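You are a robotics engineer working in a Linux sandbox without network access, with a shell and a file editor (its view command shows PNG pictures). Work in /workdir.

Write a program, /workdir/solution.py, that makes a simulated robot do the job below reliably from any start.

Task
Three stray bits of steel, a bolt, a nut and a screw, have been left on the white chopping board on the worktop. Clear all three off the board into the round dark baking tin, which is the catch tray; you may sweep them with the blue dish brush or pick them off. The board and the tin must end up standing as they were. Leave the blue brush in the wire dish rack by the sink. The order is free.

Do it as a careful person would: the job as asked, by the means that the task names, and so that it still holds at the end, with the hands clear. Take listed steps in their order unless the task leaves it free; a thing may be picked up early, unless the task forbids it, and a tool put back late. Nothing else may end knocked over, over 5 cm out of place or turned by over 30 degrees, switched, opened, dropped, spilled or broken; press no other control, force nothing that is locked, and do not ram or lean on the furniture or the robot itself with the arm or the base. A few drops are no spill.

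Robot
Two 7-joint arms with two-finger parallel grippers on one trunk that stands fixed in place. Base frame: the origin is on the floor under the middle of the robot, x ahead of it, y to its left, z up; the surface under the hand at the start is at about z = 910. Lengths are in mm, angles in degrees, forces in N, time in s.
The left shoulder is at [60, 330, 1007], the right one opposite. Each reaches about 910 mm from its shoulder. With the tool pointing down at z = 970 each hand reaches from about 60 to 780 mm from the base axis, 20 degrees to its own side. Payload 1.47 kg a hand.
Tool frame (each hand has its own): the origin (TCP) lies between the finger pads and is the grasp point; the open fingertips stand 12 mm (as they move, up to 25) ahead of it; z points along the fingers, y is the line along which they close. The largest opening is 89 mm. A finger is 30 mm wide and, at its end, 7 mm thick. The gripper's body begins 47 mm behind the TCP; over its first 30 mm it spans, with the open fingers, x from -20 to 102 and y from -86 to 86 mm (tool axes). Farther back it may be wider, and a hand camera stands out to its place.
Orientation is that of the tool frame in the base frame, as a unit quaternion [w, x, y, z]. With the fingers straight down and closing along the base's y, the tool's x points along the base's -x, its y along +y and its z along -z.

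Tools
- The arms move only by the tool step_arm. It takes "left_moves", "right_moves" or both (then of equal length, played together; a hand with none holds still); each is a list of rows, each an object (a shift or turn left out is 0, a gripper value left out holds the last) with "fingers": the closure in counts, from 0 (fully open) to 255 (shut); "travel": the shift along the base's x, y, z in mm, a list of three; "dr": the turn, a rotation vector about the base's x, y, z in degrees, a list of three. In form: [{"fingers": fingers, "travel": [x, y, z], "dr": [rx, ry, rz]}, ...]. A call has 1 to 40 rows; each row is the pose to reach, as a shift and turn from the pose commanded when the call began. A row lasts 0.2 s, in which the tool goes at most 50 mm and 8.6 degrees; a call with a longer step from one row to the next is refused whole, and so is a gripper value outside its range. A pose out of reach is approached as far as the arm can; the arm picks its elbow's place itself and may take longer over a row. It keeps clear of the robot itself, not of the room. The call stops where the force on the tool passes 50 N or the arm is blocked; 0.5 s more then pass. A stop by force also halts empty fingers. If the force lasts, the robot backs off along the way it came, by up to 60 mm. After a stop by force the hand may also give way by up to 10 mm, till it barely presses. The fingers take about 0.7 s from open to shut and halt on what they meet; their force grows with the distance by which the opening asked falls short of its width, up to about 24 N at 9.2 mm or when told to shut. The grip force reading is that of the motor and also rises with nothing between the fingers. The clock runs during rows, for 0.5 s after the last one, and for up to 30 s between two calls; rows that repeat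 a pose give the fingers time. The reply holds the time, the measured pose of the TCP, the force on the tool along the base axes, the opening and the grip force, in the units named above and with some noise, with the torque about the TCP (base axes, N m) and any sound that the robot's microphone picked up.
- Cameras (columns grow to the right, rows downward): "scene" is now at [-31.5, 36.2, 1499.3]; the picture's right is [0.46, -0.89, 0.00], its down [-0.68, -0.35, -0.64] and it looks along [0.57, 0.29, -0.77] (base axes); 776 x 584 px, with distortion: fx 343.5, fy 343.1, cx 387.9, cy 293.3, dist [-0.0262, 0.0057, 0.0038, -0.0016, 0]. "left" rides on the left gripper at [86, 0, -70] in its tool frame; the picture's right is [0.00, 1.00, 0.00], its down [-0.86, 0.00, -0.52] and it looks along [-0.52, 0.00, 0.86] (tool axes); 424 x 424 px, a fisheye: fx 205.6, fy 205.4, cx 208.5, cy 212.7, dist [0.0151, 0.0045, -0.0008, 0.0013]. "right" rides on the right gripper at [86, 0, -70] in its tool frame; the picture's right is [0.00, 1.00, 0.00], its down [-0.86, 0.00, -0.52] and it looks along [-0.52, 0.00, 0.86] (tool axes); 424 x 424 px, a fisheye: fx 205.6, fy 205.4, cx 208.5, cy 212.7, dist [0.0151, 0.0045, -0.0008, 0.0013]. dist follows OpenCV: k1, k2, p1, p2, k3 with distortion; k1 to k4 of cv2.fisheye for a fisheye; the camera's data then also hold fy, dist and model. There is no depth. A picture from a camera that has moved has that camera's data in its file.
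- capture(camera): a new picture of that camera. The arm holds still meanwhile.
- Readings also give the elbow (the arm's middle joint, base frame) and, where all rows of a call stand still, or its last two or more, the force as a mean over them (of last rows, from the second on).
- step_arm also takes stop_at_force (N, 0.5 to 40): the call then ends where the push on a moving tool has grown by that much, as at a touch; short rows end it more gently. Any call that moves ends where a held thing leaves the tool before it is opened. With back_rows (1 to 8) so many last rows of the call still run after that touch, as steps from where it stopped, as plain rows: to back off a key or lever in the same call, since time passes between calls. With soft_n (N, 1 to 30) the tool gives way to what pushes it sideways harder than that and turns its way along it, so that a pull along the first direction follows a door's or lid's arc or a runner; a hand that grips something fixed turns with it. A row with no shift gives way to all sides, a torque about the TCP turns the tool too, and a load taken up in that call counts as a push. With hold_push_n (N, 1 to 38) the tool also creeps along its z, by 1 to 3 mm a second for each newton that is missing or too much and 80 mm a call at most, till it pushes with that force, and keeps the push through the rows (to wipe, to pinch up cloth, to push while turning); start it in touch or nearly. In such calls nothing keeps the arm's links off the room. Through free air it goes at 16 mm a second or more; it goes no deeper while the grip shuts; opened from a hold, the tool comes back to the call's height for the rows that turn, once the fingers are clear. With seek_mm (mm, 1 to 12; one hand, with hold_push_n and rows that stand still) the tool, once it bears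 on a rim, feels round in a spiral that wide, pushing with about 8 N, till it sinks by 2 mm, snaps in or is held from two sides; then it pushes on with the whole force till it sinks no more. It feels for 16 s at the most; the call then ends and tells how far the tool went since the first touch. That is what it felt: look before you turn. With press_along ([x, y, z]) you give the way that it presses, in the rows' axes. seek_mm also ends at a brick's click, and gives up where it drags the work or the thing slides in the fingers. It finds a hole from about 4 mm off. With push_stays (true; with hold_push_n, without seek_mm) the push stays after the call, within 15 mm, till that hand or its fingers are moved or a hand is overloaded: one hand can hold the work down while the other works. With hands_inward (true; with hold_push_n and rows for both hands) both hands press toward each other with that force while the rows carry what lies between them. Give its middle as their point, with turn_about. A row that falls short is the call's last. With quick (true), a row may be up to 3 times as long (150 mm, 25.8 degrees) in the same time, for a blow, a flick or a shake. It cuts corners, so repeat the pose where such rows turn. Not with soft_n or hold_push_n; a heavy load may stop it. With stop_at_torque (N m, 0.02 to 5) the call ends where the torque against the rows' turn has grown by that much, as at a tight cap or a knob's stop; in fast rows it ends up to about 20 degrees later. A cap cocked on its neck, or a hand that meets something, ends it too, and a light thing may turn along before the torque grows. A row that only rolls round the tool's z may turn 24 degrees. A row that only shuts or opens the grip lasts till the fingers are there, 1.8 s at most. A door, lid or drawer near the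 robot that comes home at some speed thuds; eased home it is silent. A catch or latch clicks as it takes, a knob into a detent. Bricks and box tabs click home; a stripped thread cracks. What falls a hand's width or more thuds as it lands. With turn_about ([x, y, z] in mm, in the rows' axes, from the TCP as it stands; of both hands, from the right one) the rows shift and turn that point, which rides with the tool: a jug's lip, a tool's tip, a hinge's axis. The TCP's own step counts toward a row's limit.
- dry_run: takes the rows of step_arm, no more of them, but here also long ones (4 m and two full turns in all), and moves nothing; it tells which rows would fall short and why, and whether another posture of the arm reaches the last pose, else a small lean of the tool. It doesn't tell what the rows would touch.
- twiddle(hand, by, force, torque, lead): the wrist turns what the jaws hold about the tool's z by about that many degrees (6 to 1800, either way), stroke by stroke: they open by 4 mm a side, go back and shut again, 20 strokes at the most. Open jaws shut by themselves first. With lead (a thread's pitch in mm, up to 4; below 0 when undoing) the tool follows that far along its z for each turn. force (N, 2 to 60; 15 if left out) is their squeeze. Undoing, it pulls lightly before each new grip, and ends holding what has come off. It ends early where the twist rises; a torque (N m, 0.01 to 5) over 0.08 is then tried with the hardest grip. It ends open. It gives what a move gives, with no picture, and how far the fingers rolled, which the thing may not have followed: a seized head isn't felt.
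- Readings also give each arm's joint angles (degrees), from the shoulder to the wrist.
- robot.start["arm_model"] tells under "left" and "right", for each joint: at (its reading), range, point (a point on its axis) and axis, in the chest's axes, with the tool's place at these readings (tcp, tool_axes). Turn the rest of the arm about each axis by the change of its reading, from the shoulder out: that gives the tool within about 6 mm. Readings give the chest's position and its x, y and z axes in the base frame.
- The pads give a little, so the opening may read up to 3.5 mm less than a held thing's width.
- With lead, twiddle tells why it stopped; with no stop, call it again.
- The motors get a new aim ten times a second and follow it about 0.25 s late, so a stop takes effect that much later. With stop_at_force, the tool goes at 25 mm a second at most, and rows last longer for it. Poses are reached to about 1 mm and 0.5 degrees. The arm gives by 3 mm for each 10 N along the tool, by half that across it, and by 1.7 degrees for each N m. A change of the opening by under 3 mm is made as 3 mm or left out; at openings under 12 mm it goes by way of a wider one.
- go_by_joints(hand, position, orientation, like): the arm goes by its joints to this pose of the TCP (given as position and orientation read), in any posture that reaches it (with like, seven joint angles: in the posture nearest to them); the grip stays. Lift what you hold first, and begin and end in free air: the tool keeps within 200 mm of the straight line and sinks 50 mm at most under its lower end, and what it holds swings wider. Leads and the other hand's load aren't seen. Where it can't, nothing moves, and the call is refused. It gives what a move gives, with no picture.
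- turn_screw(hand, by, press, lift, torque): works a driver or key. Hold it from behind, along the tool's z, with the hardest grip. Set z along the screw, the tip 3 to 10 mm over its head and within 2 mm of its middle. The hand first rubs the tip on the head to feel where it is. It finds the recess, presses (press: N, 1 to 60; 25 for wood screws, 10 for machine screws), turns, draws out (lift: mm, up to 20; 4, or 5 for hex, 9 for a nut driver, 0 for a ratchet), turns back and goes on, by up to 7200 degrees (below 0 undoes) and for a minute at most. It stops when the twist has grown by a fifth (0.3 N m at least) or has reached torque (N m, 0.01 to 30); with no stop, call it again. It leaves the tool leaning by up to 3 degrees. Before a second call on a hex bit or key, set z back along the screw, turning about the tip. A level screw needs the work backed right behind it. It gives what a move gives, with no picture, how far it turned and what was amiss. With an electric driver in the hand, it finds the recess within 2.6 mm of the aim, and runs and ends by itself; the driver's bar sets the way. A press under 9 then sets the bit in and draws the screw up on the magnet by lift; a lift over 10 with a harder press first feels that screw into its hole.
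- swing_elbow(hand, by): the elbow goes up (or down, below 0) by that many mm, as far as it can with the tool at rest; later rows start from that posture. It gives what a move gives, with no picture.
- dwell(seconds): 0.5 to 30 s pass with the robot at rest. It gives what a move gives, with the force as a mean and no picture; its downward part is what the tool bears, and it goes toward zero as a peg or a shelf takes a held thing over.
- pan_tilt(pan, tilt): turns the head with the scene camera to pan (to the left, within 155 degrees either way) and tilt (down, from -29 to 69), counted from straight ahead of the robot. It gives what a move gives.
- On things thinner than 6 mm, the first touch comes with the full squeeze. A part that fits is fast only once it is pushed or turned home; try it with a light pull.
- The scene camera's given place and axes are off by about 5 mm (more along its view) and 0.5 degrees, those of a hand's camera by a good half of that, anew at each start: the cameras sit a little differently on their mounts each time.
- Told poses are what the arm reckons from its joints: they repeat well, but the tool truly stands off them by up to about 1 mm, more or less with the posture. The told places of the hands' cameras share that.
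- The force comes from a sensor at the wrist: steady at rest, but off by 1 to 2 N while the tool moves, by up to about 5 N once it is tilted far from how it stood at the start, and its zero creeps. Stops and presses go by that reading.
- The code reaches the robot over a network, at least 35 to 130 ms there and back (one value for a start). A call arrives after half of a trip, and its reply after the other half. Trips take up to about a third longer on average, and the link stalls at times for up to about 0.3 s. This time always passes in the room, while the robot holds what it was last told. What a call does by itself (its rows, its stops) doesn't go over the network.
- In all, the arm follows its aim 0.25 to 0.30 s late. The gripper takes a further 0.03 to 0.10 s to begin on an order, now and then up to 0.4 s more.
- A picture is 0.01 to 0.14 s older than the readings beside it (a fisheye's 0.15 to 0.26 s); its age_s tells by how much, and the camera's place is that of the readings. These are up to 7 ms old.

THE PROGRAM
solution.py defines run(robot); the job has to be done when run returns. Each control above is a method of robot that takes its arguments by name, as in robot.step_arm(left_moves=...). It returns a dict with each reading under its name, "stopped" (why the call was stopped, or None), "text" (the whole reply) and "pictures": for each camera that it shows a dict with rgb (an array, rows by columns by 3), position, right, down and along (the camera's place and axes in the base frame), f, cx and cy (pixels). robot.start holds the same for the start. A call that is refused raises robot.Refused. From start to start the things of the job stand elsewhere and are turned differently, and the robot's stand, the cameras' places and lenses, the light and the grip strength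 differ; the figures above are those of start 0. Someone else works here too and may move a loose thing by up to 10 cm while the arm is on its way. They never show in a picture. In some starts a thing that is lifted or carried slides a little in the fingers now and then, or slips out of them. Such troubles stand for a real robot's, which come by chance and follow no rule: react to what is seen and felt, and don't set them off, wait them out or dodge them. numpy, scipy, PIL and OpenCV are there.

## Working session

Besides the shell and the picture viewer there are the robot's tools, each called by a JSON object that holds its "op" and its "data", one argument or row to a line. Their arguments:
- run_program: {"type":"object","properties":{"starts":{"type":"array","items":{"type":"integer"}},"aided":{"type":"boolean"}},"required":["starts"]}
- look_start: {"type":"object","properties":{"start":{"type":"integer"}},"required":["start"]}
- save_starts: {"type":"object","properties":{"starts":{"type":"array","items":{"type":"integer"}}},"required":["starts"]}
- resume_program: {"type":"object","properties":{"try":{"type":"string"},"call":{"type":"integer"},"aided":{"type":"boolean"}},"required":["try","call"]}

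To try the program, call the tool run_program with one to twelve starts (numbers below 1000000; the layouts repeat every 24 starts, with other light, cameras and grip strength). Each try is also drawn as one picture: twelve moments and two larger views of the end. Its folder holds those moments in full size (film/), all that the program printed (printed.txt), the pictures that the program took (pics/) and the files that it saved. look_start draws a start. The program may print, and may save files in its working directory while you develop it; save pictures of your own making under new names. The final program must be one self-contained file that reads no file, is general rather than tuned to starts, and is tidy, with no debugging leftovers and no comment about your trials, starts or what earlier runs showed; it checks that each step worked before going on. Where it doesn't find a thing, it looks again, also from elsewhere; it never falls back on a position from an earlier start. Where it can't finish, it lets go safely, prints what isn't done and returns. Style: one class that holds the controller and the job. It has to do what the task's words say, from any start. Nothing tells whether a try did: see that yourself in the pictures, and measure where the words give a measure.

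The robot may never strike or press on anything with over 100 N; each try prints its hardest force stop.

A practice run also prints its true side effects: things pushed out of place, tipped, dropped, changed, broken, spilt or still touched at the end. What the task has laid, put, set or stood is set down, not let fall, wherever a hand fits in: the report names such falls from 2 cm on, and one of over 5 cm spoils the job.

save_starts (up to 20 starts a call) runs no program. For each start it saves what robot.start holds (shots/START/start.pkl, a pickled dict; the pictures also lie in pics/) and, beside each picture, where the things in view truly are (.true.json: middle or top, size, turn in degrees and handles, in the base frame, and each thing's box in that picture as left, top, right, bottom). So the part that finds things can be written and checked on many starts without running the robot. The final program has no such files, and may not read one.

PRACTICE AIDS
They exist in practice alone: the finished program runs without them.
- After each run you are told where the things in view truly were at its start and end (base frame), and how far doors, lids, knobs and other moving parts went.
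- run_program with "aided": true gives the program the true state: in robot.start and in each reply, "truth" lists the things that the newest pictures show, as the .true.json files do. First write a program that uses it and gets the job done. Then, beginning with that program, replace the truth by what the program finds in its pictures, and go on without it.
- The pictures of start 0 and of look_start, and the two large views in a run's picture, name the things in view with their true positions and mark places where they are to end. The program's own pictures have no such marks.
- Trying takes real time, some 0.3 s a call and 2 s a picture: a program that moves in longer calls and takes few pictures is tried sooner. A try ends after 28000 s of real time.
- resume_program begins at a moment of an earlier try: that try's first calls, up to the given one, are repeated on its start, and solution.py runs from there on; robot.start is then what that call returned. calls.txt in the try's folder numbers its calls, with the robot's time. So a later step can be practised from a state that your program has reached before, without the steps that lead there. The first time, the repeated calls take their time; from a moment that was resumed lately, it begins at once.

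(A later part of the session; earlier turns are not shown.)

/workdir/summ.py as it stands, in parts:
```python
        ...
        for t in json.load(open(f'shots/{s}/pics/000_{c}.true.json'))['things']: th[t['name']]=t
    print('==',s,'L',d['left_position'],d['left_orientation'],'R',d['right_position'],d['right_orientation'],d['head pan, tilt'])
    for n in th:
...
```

View /workdir/viz/scene0.png

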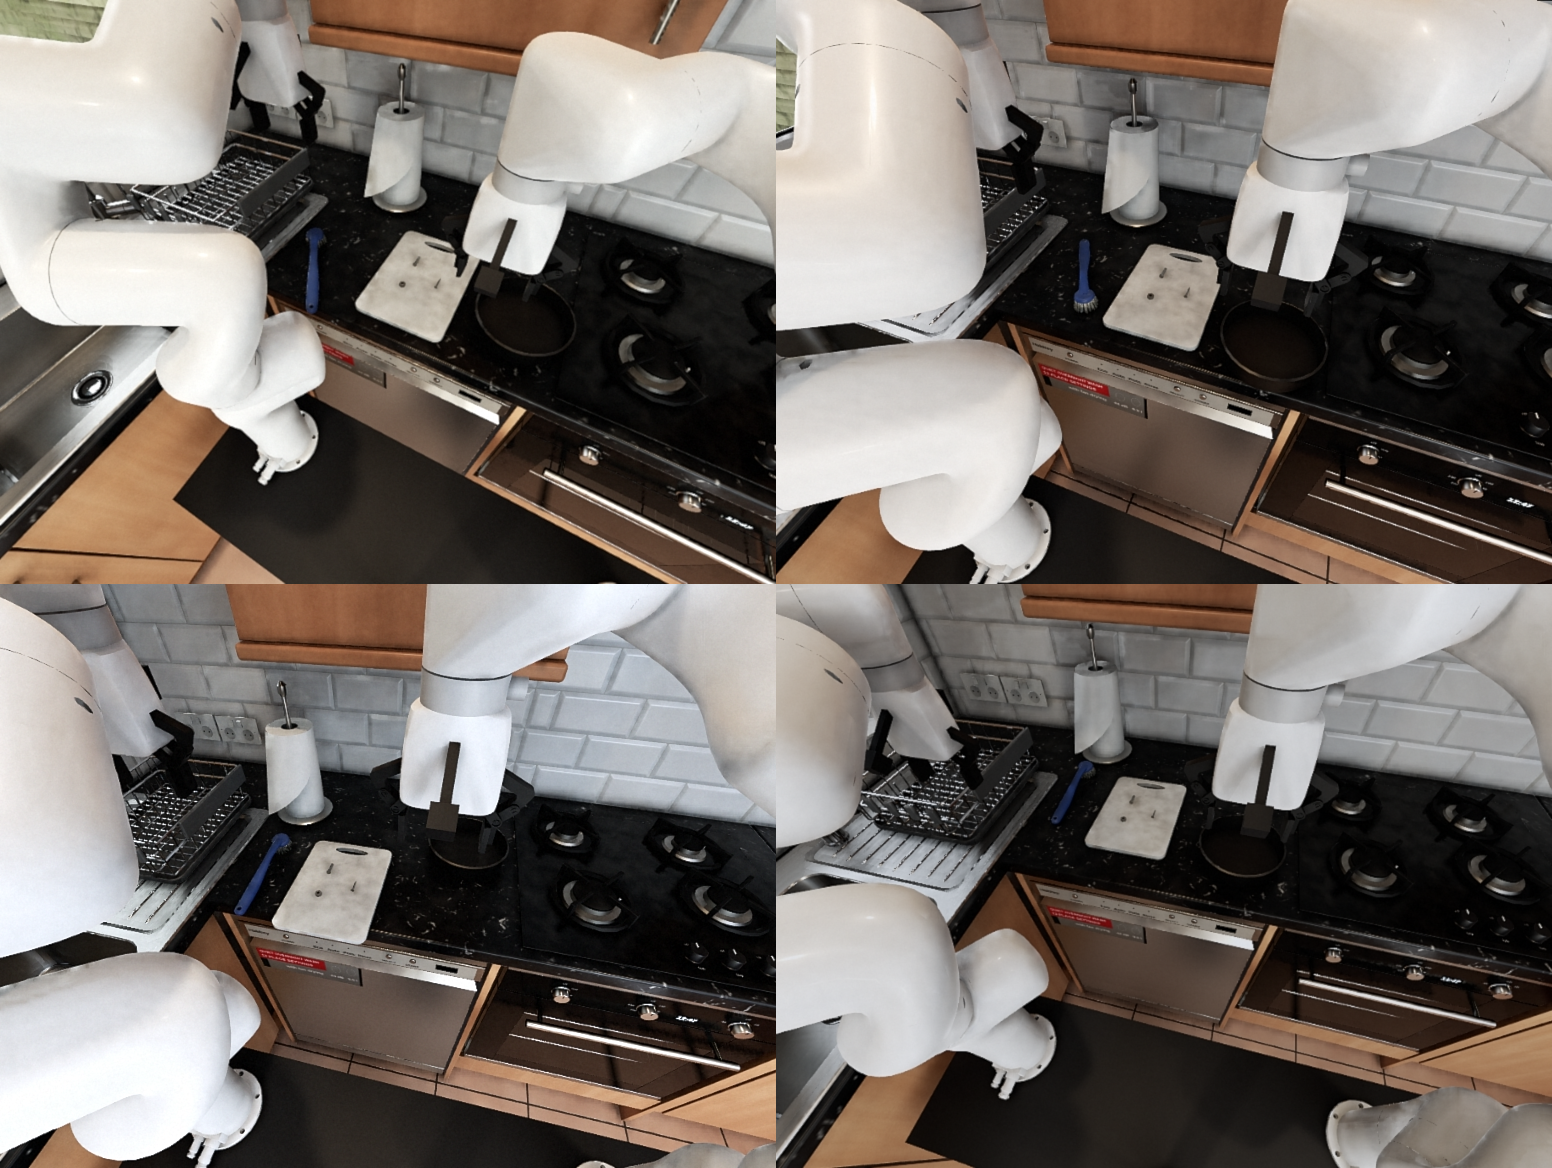

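View /workdir/viz/left.png

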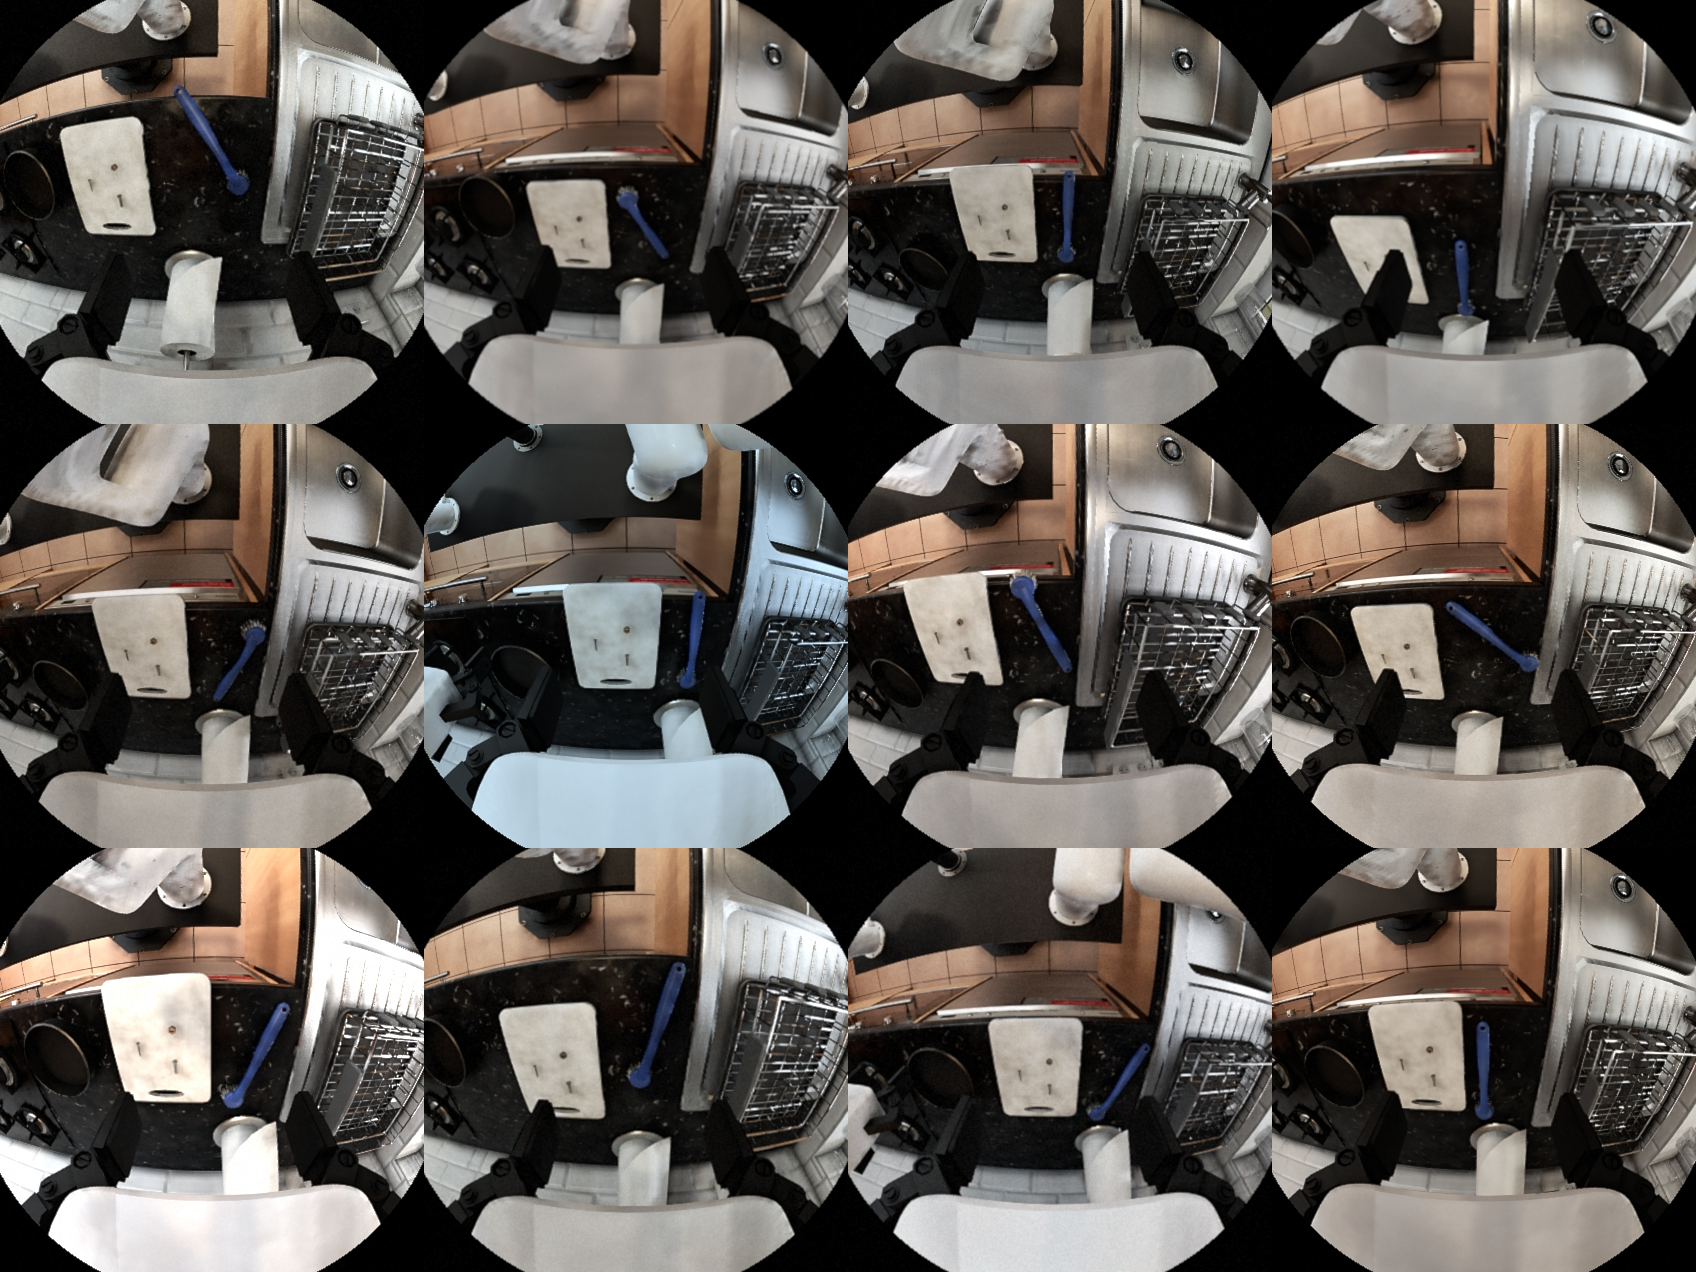

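View /workdir/viz/right.png

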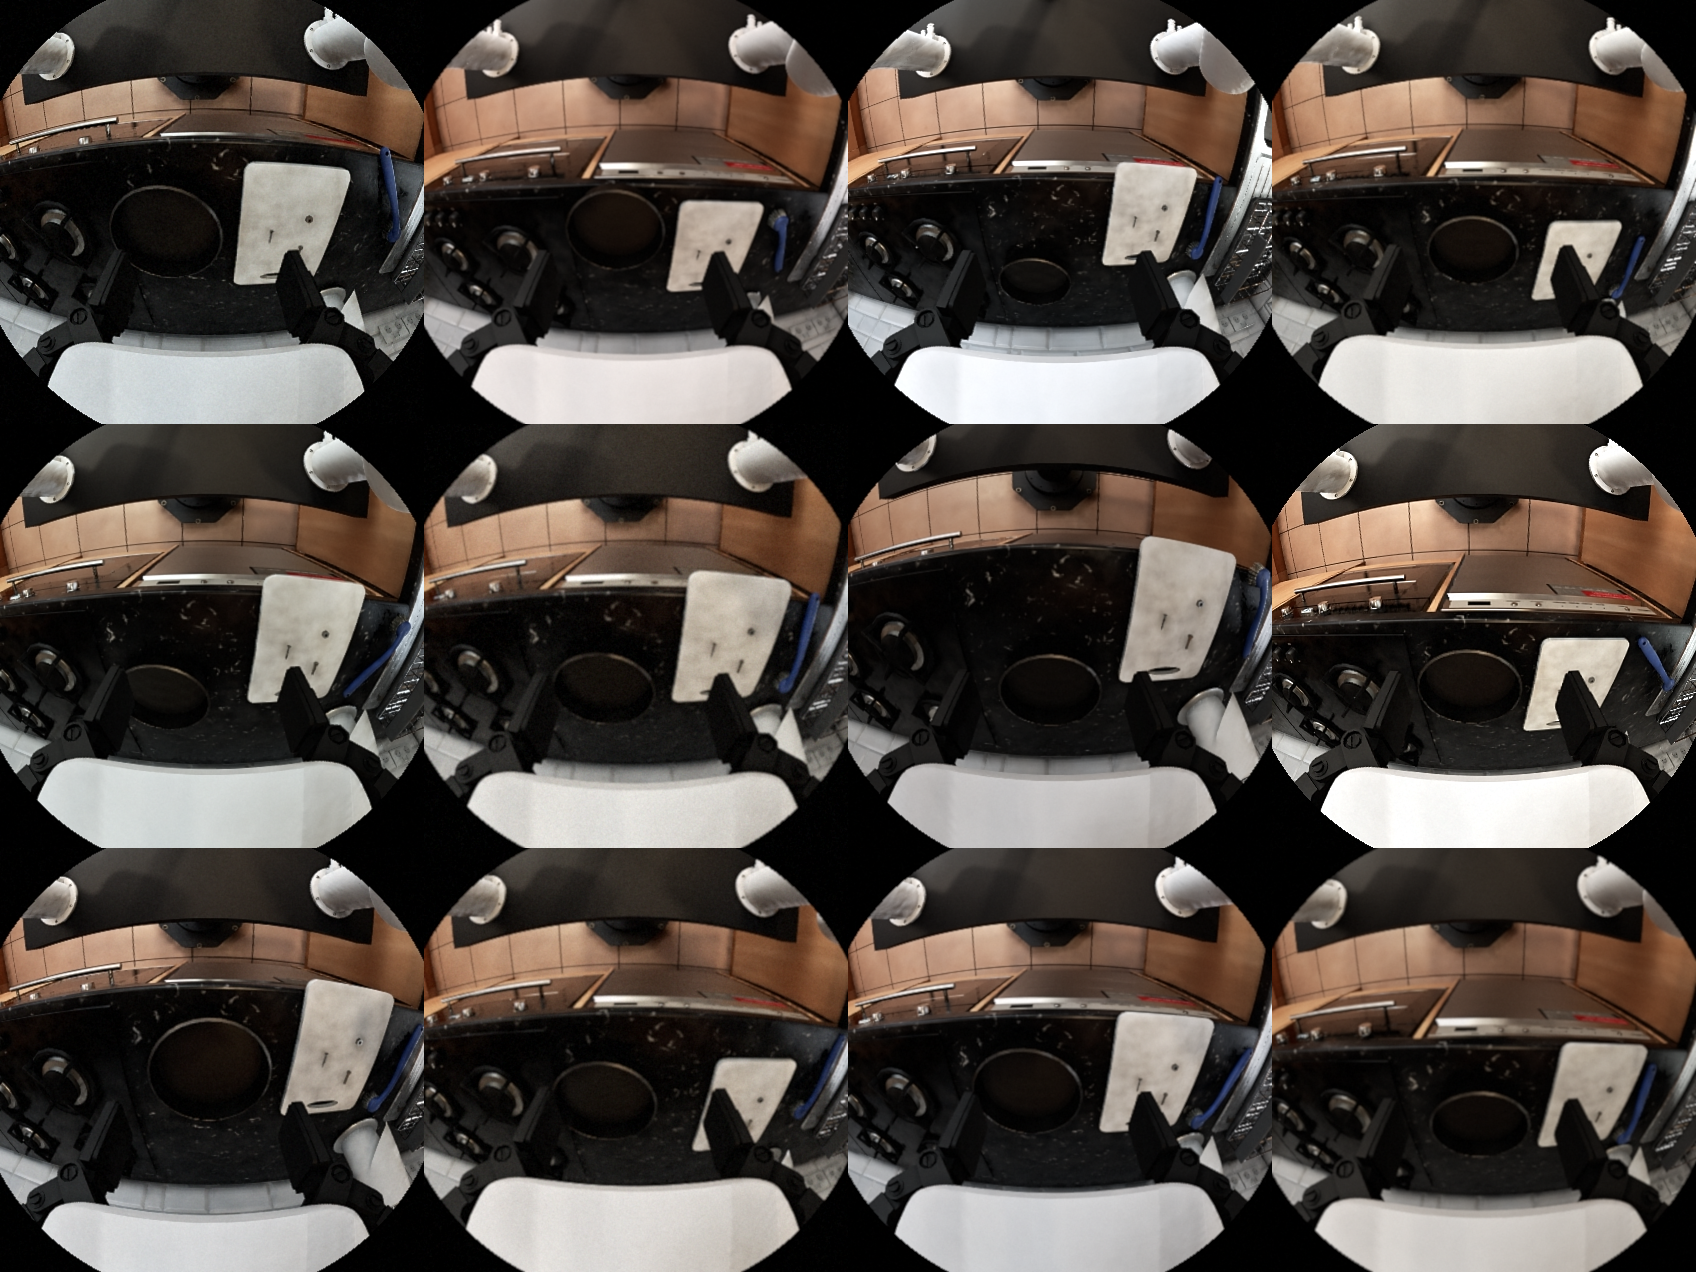

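```bash
cd /workdir; cat > lib.py <<'E'
import pickle,json,cv2,numpy as np,os,glob
def ld(s): return pickle.load(open(f'/workdir/shots/{s}/start.pkl','rb'))
def truth(s):
    th={}
    for c in ['left','right','scene']:
        for t in json.load(open(f'/workdir/shots/{s}/pics/000_{c}.true.json'))['things']: th[t['name']]=t
    return th
def ldpic(path):
    p=json.load(open(path[:-4]+'.json'))
    for k in ['position','right','down','along','dist']: p[k]=np.array(p[k],float)
    p['rgb']=cv2.imread(path)[...,::-1].copy()
    return p
def project(p,P):
    P=np.asarray(P,float)-p['position']
    x,y,z=P@p['right'],P@p['down'],P@p['along']
    k=p['dist']
    if p['model']=='fisheye':
        r=np.hypot(x,y)+1e-9; t=np.arctan2(r,z); t2=t*t
        td=t*(1+t2*(k[0]+t2*(k[1]+t2*(k[2]+t2*k[3]))))
        a,b=x*td/r,y*td/r
    else:
        z=np.maximum(z,1e-3); x=x/z;y=y/z; r2=np.minimum(x*x+y*y,4)
        g=1+r2*(k[0]+r2*(k[1]+r2*k[4]))
        a=x*g+2*k[2]*x*y+k[3]*(r2+2*x*x); b=y*g+k[2]*(r2+2*y*y)+2*k[3]*x*y
    return np.stack([p['f']*a+p['cx'],p['fy']*b+p['cy']],-1)
def ray(p,uv):
    uv=np.asarray(uv,float); a=(uv[...,0]-p['cx'])/p['f']; b=(uv[...,1]-p['cy'])/p['fy']; k=p['dist']
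    if p['model']=='fisheye':
        td=np.hypot(a,b)+1e-9; t=td.copy()
        for _ in range(8):
            t2=t*t; t=td/(1+t2*(k[0]+t2*(k[1]+t2*(k[2]+t2*k[3]))))
        x,y,z=np.sin(t)*a/td,np.sin(t)*b/td,np.cos(t)
    else:
        x,y=a.copy(),b.copy()
        for _ in range(10):
            r2=x*x+y*y; g=1+r2*(k[0]+r2*(k[1]+r2*k[4]))
            x,y=(a-2*k[2]*x*y-k[3]*(r2+2*x*x))/g,(b-k[2]*(r2+2*y*y)-2*k[3]*x*y)/g
        z=np.ones_like(x)
    d=x[...,None]*p['right']+y[...,None]*p['down']+z[...,None]*p['along']
    return d/np.linalg.norm(d,axis=-1,keepdims=True)
def onplane(p,uv,z):
    d=ray(p,uv); return p['position']+d*((z-p['position'][2])/d[...,2])[...,None]
def tri(ps,uvs):
    A=np.zeros((3,3));b=np.zeros(3)
    for p,uv in zip(ps,uvs):
        d=ray(p,np.array(uv,float)); M=np.eye(3)-np.outer(d,d); A+=M;b+=M@p['position']
    X=np.linalg.solve(A,b)
    return X,[float(np.linalg.norm(project(p,X)-uv)) for p,uv in zip(ps,uvs)]
def top(p,z,x0,x1,y0,y1,res=1.0):
    """up = +x, left = +y"""
    xs=np.arange(x1,x0,-res); ys=np.arange(y1,y0,-res)
    X,Y=np.meshgrid(xs,ys,indexing='ij')
    uv=project(p,np.stack([X,Y,np.full_like(X,z)],-1)).astype(np.float32)
    return cv2.remap(p['rgb'],uv[...,0],uv[...,1],cv2.INTER_CUBIC)
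def grid(im,x0,x1,y0,y1,res,step=50):
    im=im.copy()
    for x in np.arange(np.ceil(x0/step)*step,x1,step):
        r=int((x1-x)/res); cv2.line(im,(0,r),(8,r),(255,255,0),1); cv2.putText(im,str(int(x)),(10,r+4),0,.35,(255,255,0),1)
    for y in np.arange(np.ceil(y0/step)*step,y1,step):
        c=int((y1-y)/res); cv2.line(im,(c,0),(c,8),(255,255,0),1); cv2.putText(im,str(int(y)),(c-10,20),0,.35,(255,255,0),1)
    return im
def save(n,im): cv2.imwrite(f'/workdir/viz/{n}.png',im[...,::-1] if im.ndim==3 else im)
def gam(im,g=0.6): return (255*(im/255.)**g).astype(np.uint8)
def tile(ims,n):
    ims=list(ims)
    h=max(i.shape[0] for i in ims);w=max(i.shape[1] for i in ims)
    ims=[np.pad(i if i.ndim==3 else np.dstack([i]*3),((0,h-i.shape[0]),(0,w-i.shape[1]),(0,0))) for i in ims]
    while len(ims)%n: ims.append(np.zeros_like(ims[0]))
    return np.vstack([np.hstack(ims[i:i+n]) for i in range(0,len(ims),n)])
E
python3 -c "
from lib import *
a=(150,950,-250,1050,1.5)
ims=[]
for s in [0,9]:
    d=ld(s)
    for c in ['left','right','scene']:
        ims.append(grid(gam(top(d['pictures'][c],915,*a)),*a,100))
save('t',tile([ims[i] for i in [0,3,1,4,2,5]],2))
"
```

```text
(no output)
```

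View /workdir/viz/t.png

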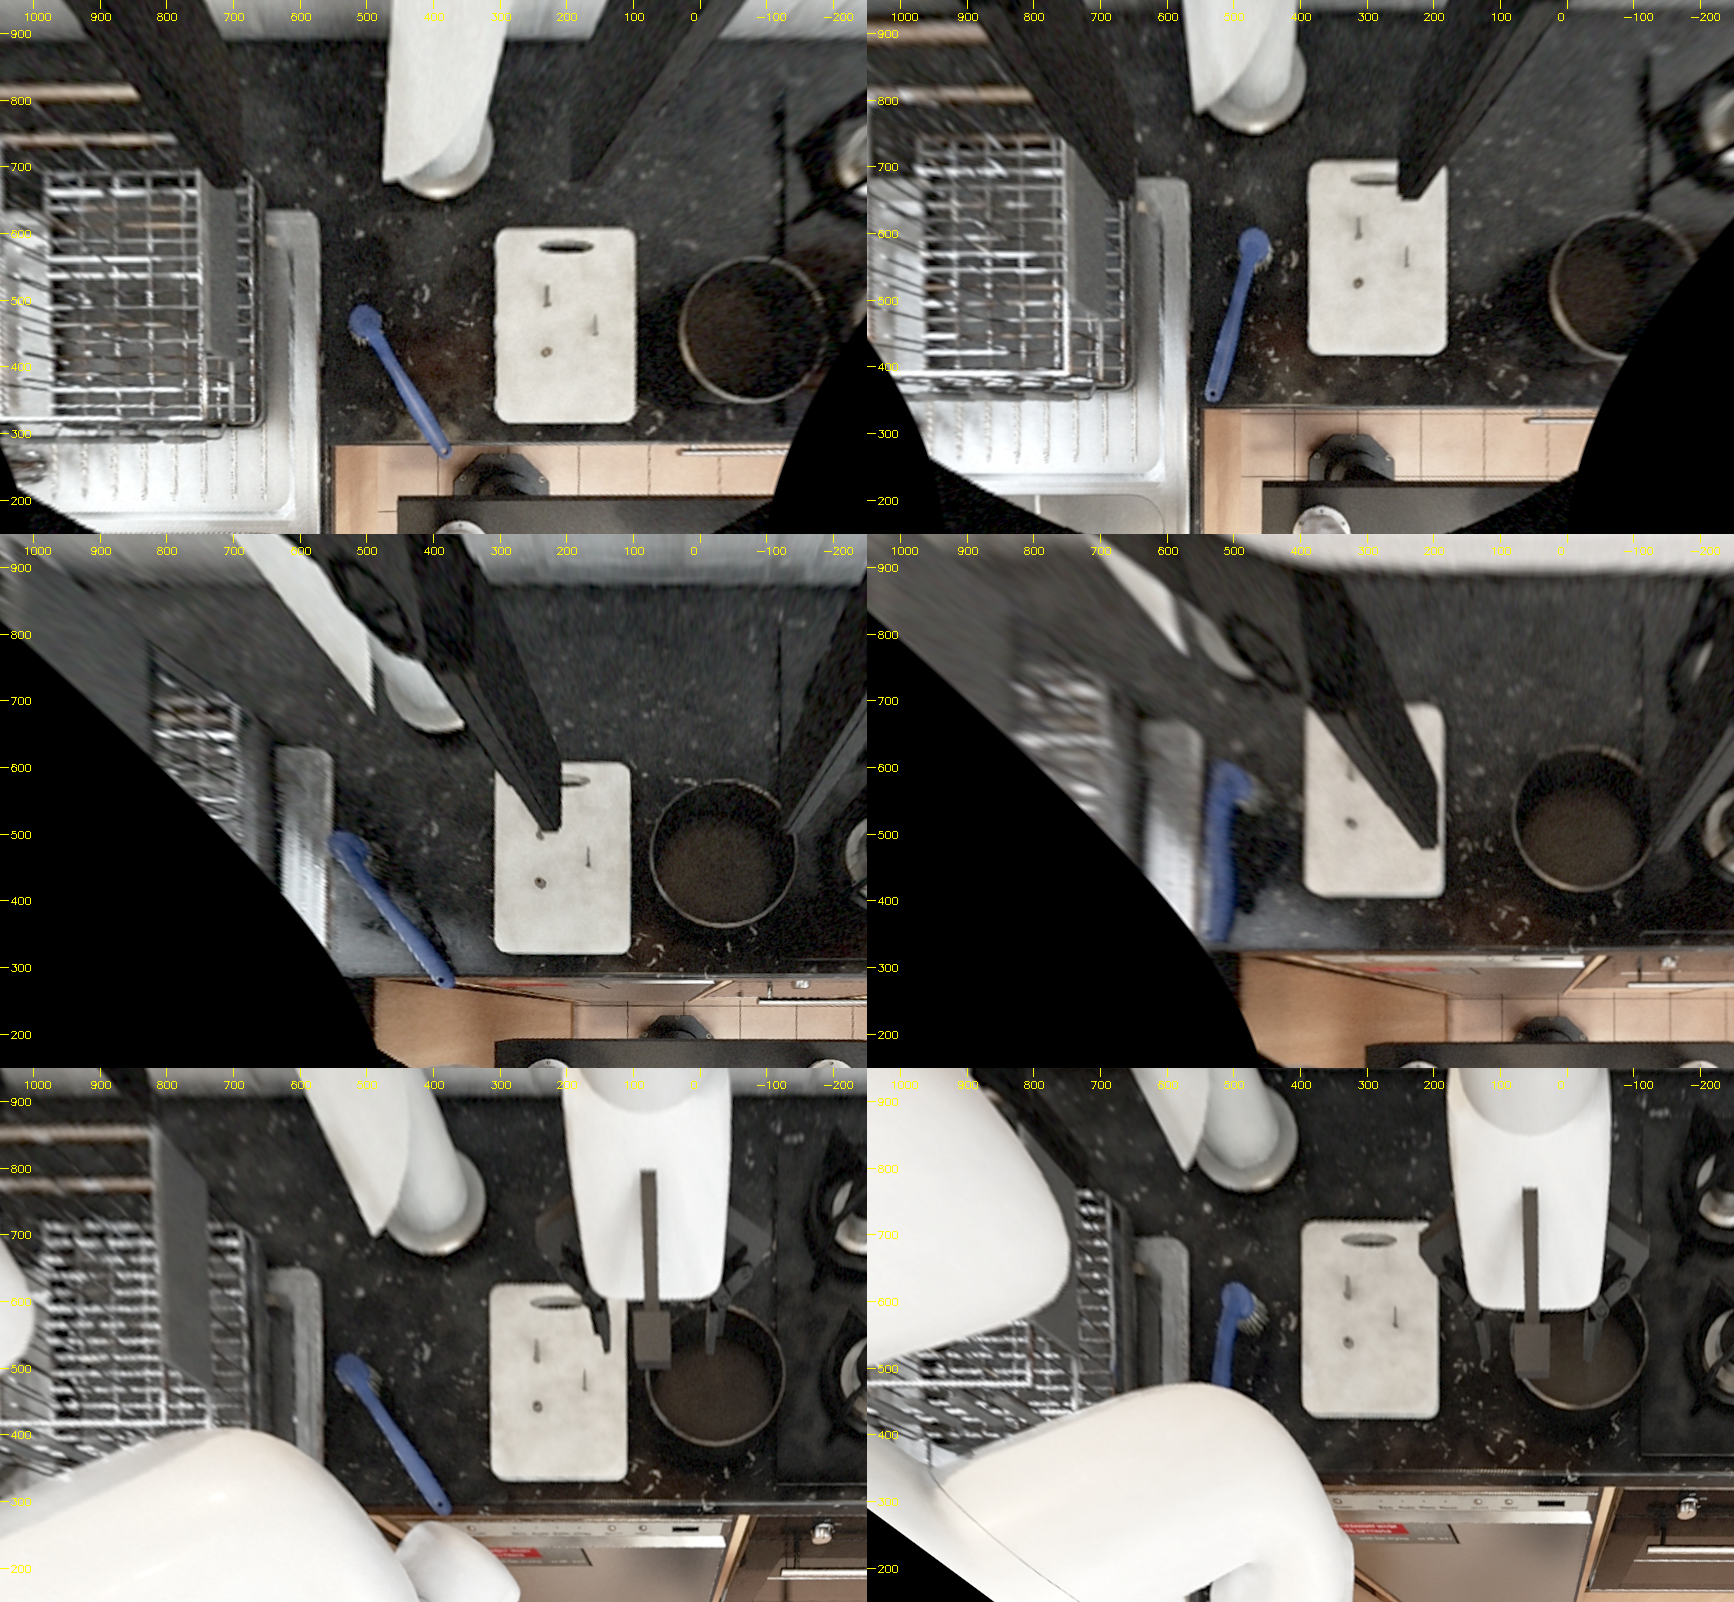

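```bash
cd /workdir; cat > base.py <<'E'
import numpy as np, cv2
from scipy.spatial.transform import Rotation as Rot
DOWN=Rot.from_quat([0,1,0,0])
def ori(yaw=0,pitch=0,roll=0): return Rot.from_euler('z',yaw,degrees=True)*Rot.from_euler('y',pitch,degrees=True)*Rot.from_euler('x',roll,degrees=True)*DOWN
class B:
    def __init__(s,robot): s.r=robot; s.last=robot.start
    def pose(s,h):
        q=s.last[h+'_orientation']; return np.array(s.last[h+'_position']),Rot.from_quat([q[1],q[2],q[3],q[0]])
    def move(s,h,p=None,R=None,fingers=None,step=40,hold=0,**kw):
        p0,R0=s.pose(h); d=np.zeros(3) if p is None else np.array(p,float)-p0
        rv=np.zeros(3) if R is None else (R*R0.inv()).as_rotvec(degrees=True)
        n=int(max(1,np.ceil(np.linalg.norm(d)/step),np.ceil(np.linalg.norm(rv)/8)))
        rows=[{'travel':(d*i/n).tolist(),'dr':(rv*i/n).tolist()} for i in list(range(1,n+1))+[n]*hold]
        if fingers is not None:
            for r in rows: r['fingers']=int(fingers)
        s.last=s.r.step_arm(**{h+'_moves':rows},**kw); s.show(h,p); return s.last
    def show(s,h,p=None):
        l=s.last
        print(l['t'],h,'want',None if p is None else np.round(p,1),'at',l[h+'_position'],'F',l[h+'_wrist_force'],'w',l[h+'_width'],l[h+'_grip_force'],'J',l[h+'_joint angles'],'E',l[h+'_elbow'],'stop',l['stopped'],list(l.get('pictures',{})))
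    def cap(s,c):
        r=s.r.capture(camera=c); return r['pictures'][c]
    def truth(s): return {t['name']:t for t in s.last['truth']}
E
cat base.py > solution.py; cat >> solution.py <<'E'
def run(robot):
    b=B(robot)
    print(robot.start['truth'])
    r=b.move('right',[330,-200,1150],ori()); print(r['text']); print(r.keys())
    r=robot.capture(camera='right'); print(r['text']); print(r.keys())
    r=robot.pan_tilt(pan=10,tilt=15); print(r['text']); b.cap('scene')
    for p in [(380,560,1180),(380,700,1180),(480,760,1130),(540,700,1130),(380,800,1150)]:
        b.move('left',p,ori()); b.cap('left')
    b.move('left',(400,560,1150),ori(90)); b.cap('left')
    b.move('left',(420,560,1050),ori(90)); b.cap('left')
    b.move('left',(420,447,1050),ori(0)); b.cap('left')
    b.move('left',(400,447,1000),ori(32)); b.cap('left')
    b.move('left',(400,500,990),ori(-58)); b.cap('left')
    b.move('left',(480,209,1050),ori(0)); b.cap('left')
    b.move('left',(500,239,980),ori(0)); b.cap('left')
    b.move('left',(460,169,980),ori(0)); b.cap('left')
    b.move('right',[330,-330,1150],ori())
    b.move('left',(480,-21,1050),ori(0)); b.cap('left')
    b.move('left',(380,200,1150),ori(0)); b.cap('left')
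    b.move('left',(380,200,1200),ori(0,-45)); b.cap('left')
    b.move('left',(380,450,1200),ori(0,-45)); b.cap('left')
    b.move('left',(380,600,1200),ori(30,-45)); b.cap('left')
    b.move('left',(380,450,1200),ori(30,-45)); b.cap('left')
E
```

```text
(no output)
```

{"op": "run_program", "data": {
  "starts": [0],
  "aided": true
}}

```text
start 0: the program ran to its end; ended at 39 s after 43 calls; force stops 0; side effects: board was pushed out of place; picture: runs/003_start0/film.png
truly, at the start (base frame, mm): bolt middle [500.0, 239.0, 926.0], turned -90.0 degrees; sandwich tin middle [440.0, -21.0, 933.0], turned -90.0 degrees; steel nut middle [420.0, 239.0, 924.0], turned -90.0 degrees; steel screw middle [460.0, 169.0, 925.0], turned -90.0 degrees; dish brush middle [375.0, 447.0, 930.0], turned 32.0 degrees; dish rack top [490.0, 730.0, 941.0], turned 0.0 degrees; chopping board middle [460.0, 209.0, 915.0], turned 0.0 degrees; dishwasher start button middle [304.0, 95.0, 794.0], slid to -0.0 (shut 0.0, open 3.0); dishwasher programme button middle [304.0, 151.0, 794.0], slid to -0.0 (shut 0.0, open 3.0); kitchen roll middle [710.0, 405.0, 1043.0], turned -90.0 degrees; front left burner cap middle [465.0, -270.0, 940.0], turned -90.0 degrees; front left pan support middle [465.0, -270.0, 938.0], turned -90.0 degrees
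truly, at the end (base frame, mm): bolt middle [496.0, 239.0, 926.0], turned -59.0 degrees; sandwich tin middle [486.0, -24.0, 933.0], turned -103.0 degrees; steel nut middle [427.0, 200.0, 924.0], turned -57.0 degrees; steel screw middle [499.0, 165.0, 925.0], turned -57.0 degrees; dish brush middle [375.0, 447.0, 930.0], turned 32.0 degrees; gas hob front left knob middle [360.0, -440.0, 929.0], turned to 0.0 degrees (shut 0.0, open 160.0); front left burner cap middle [465.0, -270.0, 940.0], turned -90.0 degrees; front left pan support middle [465.0, -270.0, 938.0], turned -90.0 degrees; gas hob back left knob middle [360.0, -506.0, 929.0], turned to 0.0 degrees (shut 0.0, open 160.0); gas hob back right knob middle [360.0, -572.0, 929.0], turned to 0.0 degrees (shut 0.0, open 160.0); front right burner cap middle [520.0, -560.0, 940.0], turned -90.0 degrees; oven temperature knob middle [295.0, -405.0, 792.0], turned to 0.0 degrees (shut 0.0, open 260.0); front right pan support middle [520.0, -560.0, 938.0], turned -90.0 degrees; oven function knob middle [295.0, -230.0, 792.0], turned to 0.0 degrees (shut 0.0, open 180.0); kitchen roll middle [710.0, 405.0, 1043.0], turned -90.0 degrees; gas hob front right knob middle [360.0, -638.0, 929.0], turned to 0.0 degrees (shut 0.0, open 160.0)
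truly, parts that move: dishwasher start button slides from 0 (shut) to 3 (open) mm: -0 at the start, -0 to -0 on the way, -0 at the end; dishwasher programme button slides from 0 (shut) to 3 (open) mm: -0 at the start, -0 to -0 on the way, -0 at the end; gas hob front left knob turns from 0 (shut) to 160 (open) degrees: 0 at the start, 0 to 0 on the way, 0 at the end; oven function knob turns from 0 (shut) to 180 (open) degrees: 0 at the start, 0 to 0 on the way, 0 at the end; gas hob back left knob turns from 0 (shut) to 160 (open) degrees: 0 at the start, 0 to 0 on the way, 0 at the end; oven temperature knob turns from 0 (shut) to 260 (open) degrees: 0 at the start, 0 to 0 on the way, 0 at the end; gas hob back right knob turns from 0 (shut) to 160 (open) degrees: 0 at the start, 0 to 0 on the way, 0 at the end; tap lever turns from 0 (shut) to 60 (open) degrees: -0 at the start, -0 to -0 on the way, -0 at the end
 want [400 500 990] at [411.9, 503.8, 1064.3] F [0.1, 0.4, -0.2] w 88.7 0.0 J [22.6, 95.8, -145.9, 110.5, 75.1, 144.6, 120.8] E [345.1, 243.8, 1020.0] stop stopped in row 4 (left hand): the arm was blocked (upper arm on something outside); the commanded pose is now the measured one []
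24.9 left want [ 480  209 1050] at [415.4, 486.8, 1065.3] F [-0.2, 0.2, 0.1] w 88.7 0.1 J [24.8, 96.1, -146.5, 111.1, 74.7, 145.1, 120.6] E [341.1, 232.1, 1019.0] stop stopped in row 2 (left hand): the arm was blocked (upper arm on something outside); the commanded pose is now the measured one []
25.9 left want [500 239 980] at [418.2, 475.8, 1064.9] F [-0.2, 0.1, 0.1] w 88.7 0.1 J [26.4, 96.2, -146.6, 111.8, 74.8, 145.5, 120.5] E [337.9, 223.9, 1019.0] stop stopped in row 2 (left hand): the arm was blocked (upper arm on something outside); the commanded pose is now the measured one []
26.9 left want [460 169 980] at [419.8, 463.2, 1064.0] F [0.1, 0.0, 0.0] w 88.7 0.0 J [28.4, 96.5, -146.9, 113.1, 75.0, 145.8, 120.6] E [334.0, 215.1, 1017.1] stop stopped in row 2 (left hand): the arm was blocked (upper arm on something outside); the commanded pose is now the measured one []
28.5 right want [ 330 -330 1150] at [330.0, -329.6, 1149.1] F [-0.3, -0.2, 0.0] w 88.7 0.0 J [38.2, -41.7, -21.4, 118.6, -14.2, 100.7, -160.7] E [-52.9, -442.9, 1257.9] stop None []
29.5 left want [ 480  -21 1050] at [422.4, 437.5, 1065.5] F [0.1, 0.6, -0.3] w 88.7 0.1 J [31.8, 96.8, -147.7, 113.6, 74.0, 146.6, 121.8] E [326.1, 198.0, 1015.8] stop stopped in row 3 (left hand): the arm was blocked; the commanded pose is now the measured one []
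31.6 left want [ 380  200 1150] at [380.3, 199.8, 1150.1] F [-0.1, 0.6, -0.5] w 88.7 0.1 J [67.3, 84.4, -153.6, 98.9, 62.1, 150.2, 128.6] E [192.0, 74.0, 1082.2] stop None []
33.5 left want [ 380  200 1200] at [379.9, 200.4, 1200.1] F [-0.6, -0.4, -0.6] w 88.7 0.0 J [85.5, 99.6, -165.8, 131.0, 77.3, 119.0, 142.3] E [95.9, 34.9, 1008.1] stop None []
35.6 left want [ 380  450 1200] at [380.7, 449.6, 1199.8] F [-0.5, -0.4, -0.3] w 88.7 0.0 J [74.7, 68.3, -157.4, 132.4, 69.4, 104.0, 107.8] E [147.0, 89.9, 1160.1] stop None []
37.1 left want [ 380  600 1200] at [379.5, 600.2, 1199.6] F [-0.9, -0.2, -0.4] w 88.7 0.1 J [56.7, 65.2, -145.6, 127.5, 72.7, 87.4, 121.7] E [220.8, 139.0, 1168.9] stop None []
38.6 left want [ 380  450 1200] at [379.5, 449.1, 1199.8] F [-0.4, 0.4, -0.7] w 88.7 0.0 J [70.7, 86.3, -156.4, 134.9, 67.6, 97.0, 136.5] E [175.0, 64.3, 1074.0] stop None []
```

```bash
cd /workdir; ls runs/003_start0 runs/003_start0/*/ | grep -v json | tr '\n' ' '; cut -c1-330 runs/003_start0/printed.txt | head -75; cat runs/003_start0/calls.txt | cut -c1-150 | head -20
```

```text
runs/003_start0: calls.txt film film.png pics printed.txt solution.py  runs/003_start0/film/: 00_0s.png 01_4s.png 02_4s.png 03_11s.png 04_17s.png 05_22s.png 06_22s.png 07_28s.png 08_34s.png 09_39s.png 10_39s.png 11_39s.png  runs/003_start0/pics/: 000_left.png 000_right.png 000_scene.png 002_right.png 004_scene.png 006_left.png 008_left.png 010_left.png 013_left.png 015_left.png 018_left.png 020_left.png 022_left.png 025_left.png 027_left.png 029_left.png 031_left.png 033_left.png 037_left.png 039_left.png 042_left.png 044_left.png 046_left.png 049_left.png [{'name': 'bolt', 'centre': [500.0, 239.0, 926.0], 'size': [10.0, 30.0, 10.0], 'yaw': -90.0, 'tilt': 0, 'foot_top_z': [921.0, 931.0]}, {'name':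 'sandwich tin', 'centre': [440.0, -21.0, 933.0], 'size': [190.0, 185.0, 45.0], 'yaw': -90.0, 'tilt': 0, 'foot_top_z': [910.0, 955.0]}, {'name': 'steel nut', 'centre': [420.0, 239.0, 924.
2.8 right want [ 330 -200 1150] at [330.1, -199.1, 1150.2] F [-0.3, -0.4, 0.2] w 88.7 0.1 J [42.3, -32.3, -10.6, 115.5, -5.7, 96.4, -147.2] E [-17.0, -413.0, 1281.9] stop None []
t: 2.8
left_position: [378.8, 438.7, 1251.4]
left_orientation: [0.001, -0.001, 1.0, 0.0]
left_wrist_force: [0.0, 0.2, -0.2]
left_moment: [-0.02, 0.0, 0.0]
left_width: 88.7
left_grip_force: 0.0
left_joint angles: [-57.4, -19.0, 26.6, 85.0, 9.1, 111.9, 151.5]
left_elbow: [52.0, 274.2, 1299.1]
right_position: [330.1, -199.1, 1150.2]
right_orientation: [0.0, 0.001, 1.0, 0.0]
right_wrist_force: [-0.3, -0.4, 0.2]
right_moment: [0.05, -0.04, 0.0]
right_width: 88.7
right_grip_force: 0.1
right_joint angles: [42.3, -32.3, -10.6, 115.5, -5.7, 96.4, -147.2]
right_elbow: [-17.0, -413.0, 1281.9]
right joints allow a turn about the tool's z of: [360.0, -110.0]
chest position: [0.1, 0.1, 1006.9]
chest axes: [[1.0, 0.0, 0.0], [0.0, 1.0, 0.0], [0.0, 0.0, 1.0]]
head pan, tilt: [27.2, 50.1]
dict_keys(['stopped', 'text', 't', 'left_position', 'left_orientation', 'left_wrist_force', 'left_moment', 'left_width', 'left_grip_force', 'left_joint angles', 'left_elbow', 'right_position', 'right_orientation', 'right_wrist_force', 'right_moment', 'right_width', 'right_grip_force', 'right_joint angles', 'right_elbow', "right 
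taken
dict_keys(['stopped', 'text', 'taken', 'truth', 'pictures'])
t: 4.4
left_position: [378.9, 438.8, 1251.4]
left_orientation: [0.0, -0.001, 1.0, -0.001]
left_wrist_force: [0.0, 0.2, -0.2]
left_moment: [-0.02, -0.01, 0.01]
left_width: 88.7
left_grip_force: 0.1
left_joint angles: [-57.4, -19.0, 26.6, 85.0, 9.1, 111.9, 151.5]
left_elbow: [52.0, 274.2, 1299.1]
right_position: [330.2, -199.1, 1150.2]
right_orientation: [0.0, 0.001, 1.0, 0.0]
right_wrist_force: [-0.2, -0.4, 0.1]
right_moment: [0.06, -0.04, 0.0]
right_width: 88.7
right_grip_force: 0.1
right_joint angles: [42.3, -32.3, -10.6, 115.5, -5.7, 96.3, -147.2]
right_elbow: [-17.0, -413.0, 1281.9]
chest position: [0.1, 0.1, 1006.9]
chest axes: [[1.0, 0.0, 0.0], [0.0, 1.0, 0.0], [0.0, 0.0, 1.0]]
head pan, tilt: [10.0, 15.1]
6.0 left want [ 380  560 1180] at [380.1, 560.4, 1179.5] F [-0.2, -0.2, 0.0] w 88.7 0.0 J [-60.0, -13.1, 19.8, 94.6, 4.6, 97.9, 140.1] E [66.1, 305.0, 1304.0] stop None []
7.5 left want [ 380  700 1180] at [379.8, 699.2, 1180.9] F [-0.5, -0.4, 0.6] w 88.7 0.1 J [-62.1, 7.2, 14.8, 72.9, -2.0, 99.9, 132.3] E [113.1, 401.3, 1291.1] stop None []
9.0 left want [ 480  760 1130] at [480.5, 760.2, 1130.9] F [0.3, -0.6, 0.9] w 88.7 0.1 J [-51.4, 36.8, 14.0, 38.1, -8.8, 105.7, 137.5] E [204.9, 491.0, 1210.9] stop None []
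10.6 left want [ 540  700 1130] at [539.6, 699.8, 1128.5] F [-0.1, -0.2, 0.2] w 88.7 0.1 J [-42.8, 40.1, 13.9, 32.8, -8.9, 108.0, 145.1] E [236.1, 475.0, 1197.8] stop None []
12.3 left want [ 380  800 1150] at [379.8, 799.9, 1150.2] F [-0.5, 0.6, -0.2] w 88.7 0.2 J [-64.8, 26.2, 15.2, 52.0, -6.4, 102.5, 127.2] E [147.0, 481.8, 1247.9] stop None []
17.1 left want [ 400  560 1150] at [400.4, 560.3, 1149.8] F [-0.4, 0.3, -0.1] w 88.7 0.0 J [7.0, 82.1, -150.1, 88.9, 75.7, 149.5, 175.5] E [345.1, 320.8, 1092.0] stop None []
19.4 left want [ 420  560 1050] at [416.3, 560.3, 1081.5] F [-0.1, 0.1, 0.1] w 88.7 0.0 J [4.5, 96.6, -153.0, 100.1, 84.9, 153.3, 175.3] E [356.7, 330.9, 1020.2] stop stopped in row 3 (left hand): the arm was blocked (upper arm on something outside); the commanded pose is now the measured one []
21.5 left want [ 420  447 1050] at [416.4, 505.1, 1071.7] F [-0.3, 0.6, 0.2] w 88.7 0.0 J [19.9, 96.0, -147.8, 107.5, 75.9, 146.7, 134.8] E [347.9, 255.0, 1020.9] stop stopped in row 8 (left hand): the arm was blocked (upper arm on something outside); the commanded pose is now the measured one []
22.5 left want [ 400  447 1000] at [414.6, 503.2, 1070.1] F [0.0, 0.0, 0.0] w 88.7 0.1 J [20.6, 95.9, -147.5, 108.5, 75.7, 146.5, 134.3] E [347.0, 251.9, 1021.0] stop stopped in row 2 (left hand): the arm was blocked (upper arm on something outside); the commanded pose is now the measured one []
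23.8 left want [400 500 990] at [411.9, 503.8, 1064.3] F [0.1, 0.4, -0.2] w 88.7 0.0 J [22.6, 95.8, -145.9, 110.5, 75.1, 144.6, 120.8] E [345.1, 243.8, 1020.0] stop stopped in row 4 (left hand): the arm was blocked (upper arm on something outside); the commanded pose is now the measured one []
24.9 left want [ 480  209 1050] at [415.4, 486.8, 1065.3] F [-0.2, 0.2, 0.1] w 88.7 0.1 J [24.8, 96.1, -146.5, 111.1, 74.7, 145.1, 120.6] E [341.1, 232.1, 1019.0] stop stopped in row 2 (left hand): the arm was blocked (upper arm on something outside); the commanded pose is now the measured one []
25.9 left want [500 239 980] at [418.2, 475.8, 1064.9] F [-0.2, 0.1, 0.1] w 88.7 0.1 J [26.4, 96.2, -146.6, 111.8, 74.8, 145.5, 120.5] E [337.9, 223.9, 1019.0] stop stopped in row 2 (left hand): the arm was blocked (upper arm on something outside); the commanded pose is now the measured one []
26.9 left want [460 169 980] at [419.8, 463.2, 1064.0] F [0.1, 0.0, 0.0] w 88.7 0.0 J [28.4, 96.5, -146.9, 113.1, 75.0, 145.8, 120.6] E [334.0, 215.1, 1017.1] stop stopped in row 2 (left hand): the arm was blocked (upper arm on something outside); the commanded pose is now the measured one []
28.5 right want [ 330 -330 1150] at [330.0, -329.6, 1149.1] F [-0.3, -0.2, 0.0] w 88.7 0.0 J [38.2, -41.7, -21.4, 118.6, -14.2, 100.7, -160.7] E [-52.9, -442.9, 1257.9] stop None []
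29.5 left want [ 480  -21 1050] at [422.4, 437.5, 1065.5] F [0.1, 0.6, -0.3] w 88.7 0.1 J [31.8, 96.8, -147.7, 113.6, 74.0, 146.6, 121.8] E [326.1, 198.0, 1015.8] stop stopped in row 3 (left hand): the arm was blocked; the commanded pose is now the measured one []
31.6 left want [ 380  200 1150] at [380.3, 199.8, 1150.1] F [-0.1, 0.6, -0.5] w 88.7 0.1 J [67.3, 84.4, -153.6, 98.9, 62.1, 150.2, 128.6] E [192.0, 74.0, 1082.2] stop None []
33.5 left want [ 380  200 1200] at [379.9, 200.4, 1200.1] F [-0.6, -0.4, -0.6] w 88.7 0.0 J [85.5, 99.6, -165.8, 131.0, 77.3, 119.0, 142.3] E [95.9, 34.9, 1008.1] stop None []
35.6 left want [ 380  450 1200] at [380.7, 449.6, 1199.8] F [-0.5, -0.4, -0.3] w 88.7 0.0 J [74.7, 68.3, -157.4, 132.4, 69.4, 104.0, 107.8] E [147.0, 89.9, 1160.1] stop None []
37.1 left want [ 380  600 1200] at [379.5, 600.2, 1199.6] F [-0.9, -0.2, -0.4] w 88.7 0.1 J [56.7, 65.2, -145.6, 127.5, 72.7, 87.4, 121.7] E [220.8, 139.0, 1168.9] stop None []
38.6 left want [ 380  450 1200] at [379.5, 449.1, 1199.8] F [-0.4, 0.4, -0.7] w 88.7 0.0 J [70.7, 86.3, -156.4, 134.9, 67.6, 97.0, 136.5] E [175.0, 64.3, 1074.0] stop None []
1 2.8 s step_arm
2 2.9 s capture
3 4.4 s pan_tilt
4 4.5 s capture
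5 6.0 s step_arm
6 6.0 s capture
7 7.5 s step_arm
8 7.6 s capture
9 9.0 s step_arm
10 9.1 s capture
11 10.6 s step_arm
12 10.6 s capture
13 12.3 s step_arm
14 12.3 s capture
15 17.1 s step_arm
16 17.2 s capture
17 19.4 s step_arm
18 19.4 s capture
19 21.5 s step_arm
20 21.6 s capture
```

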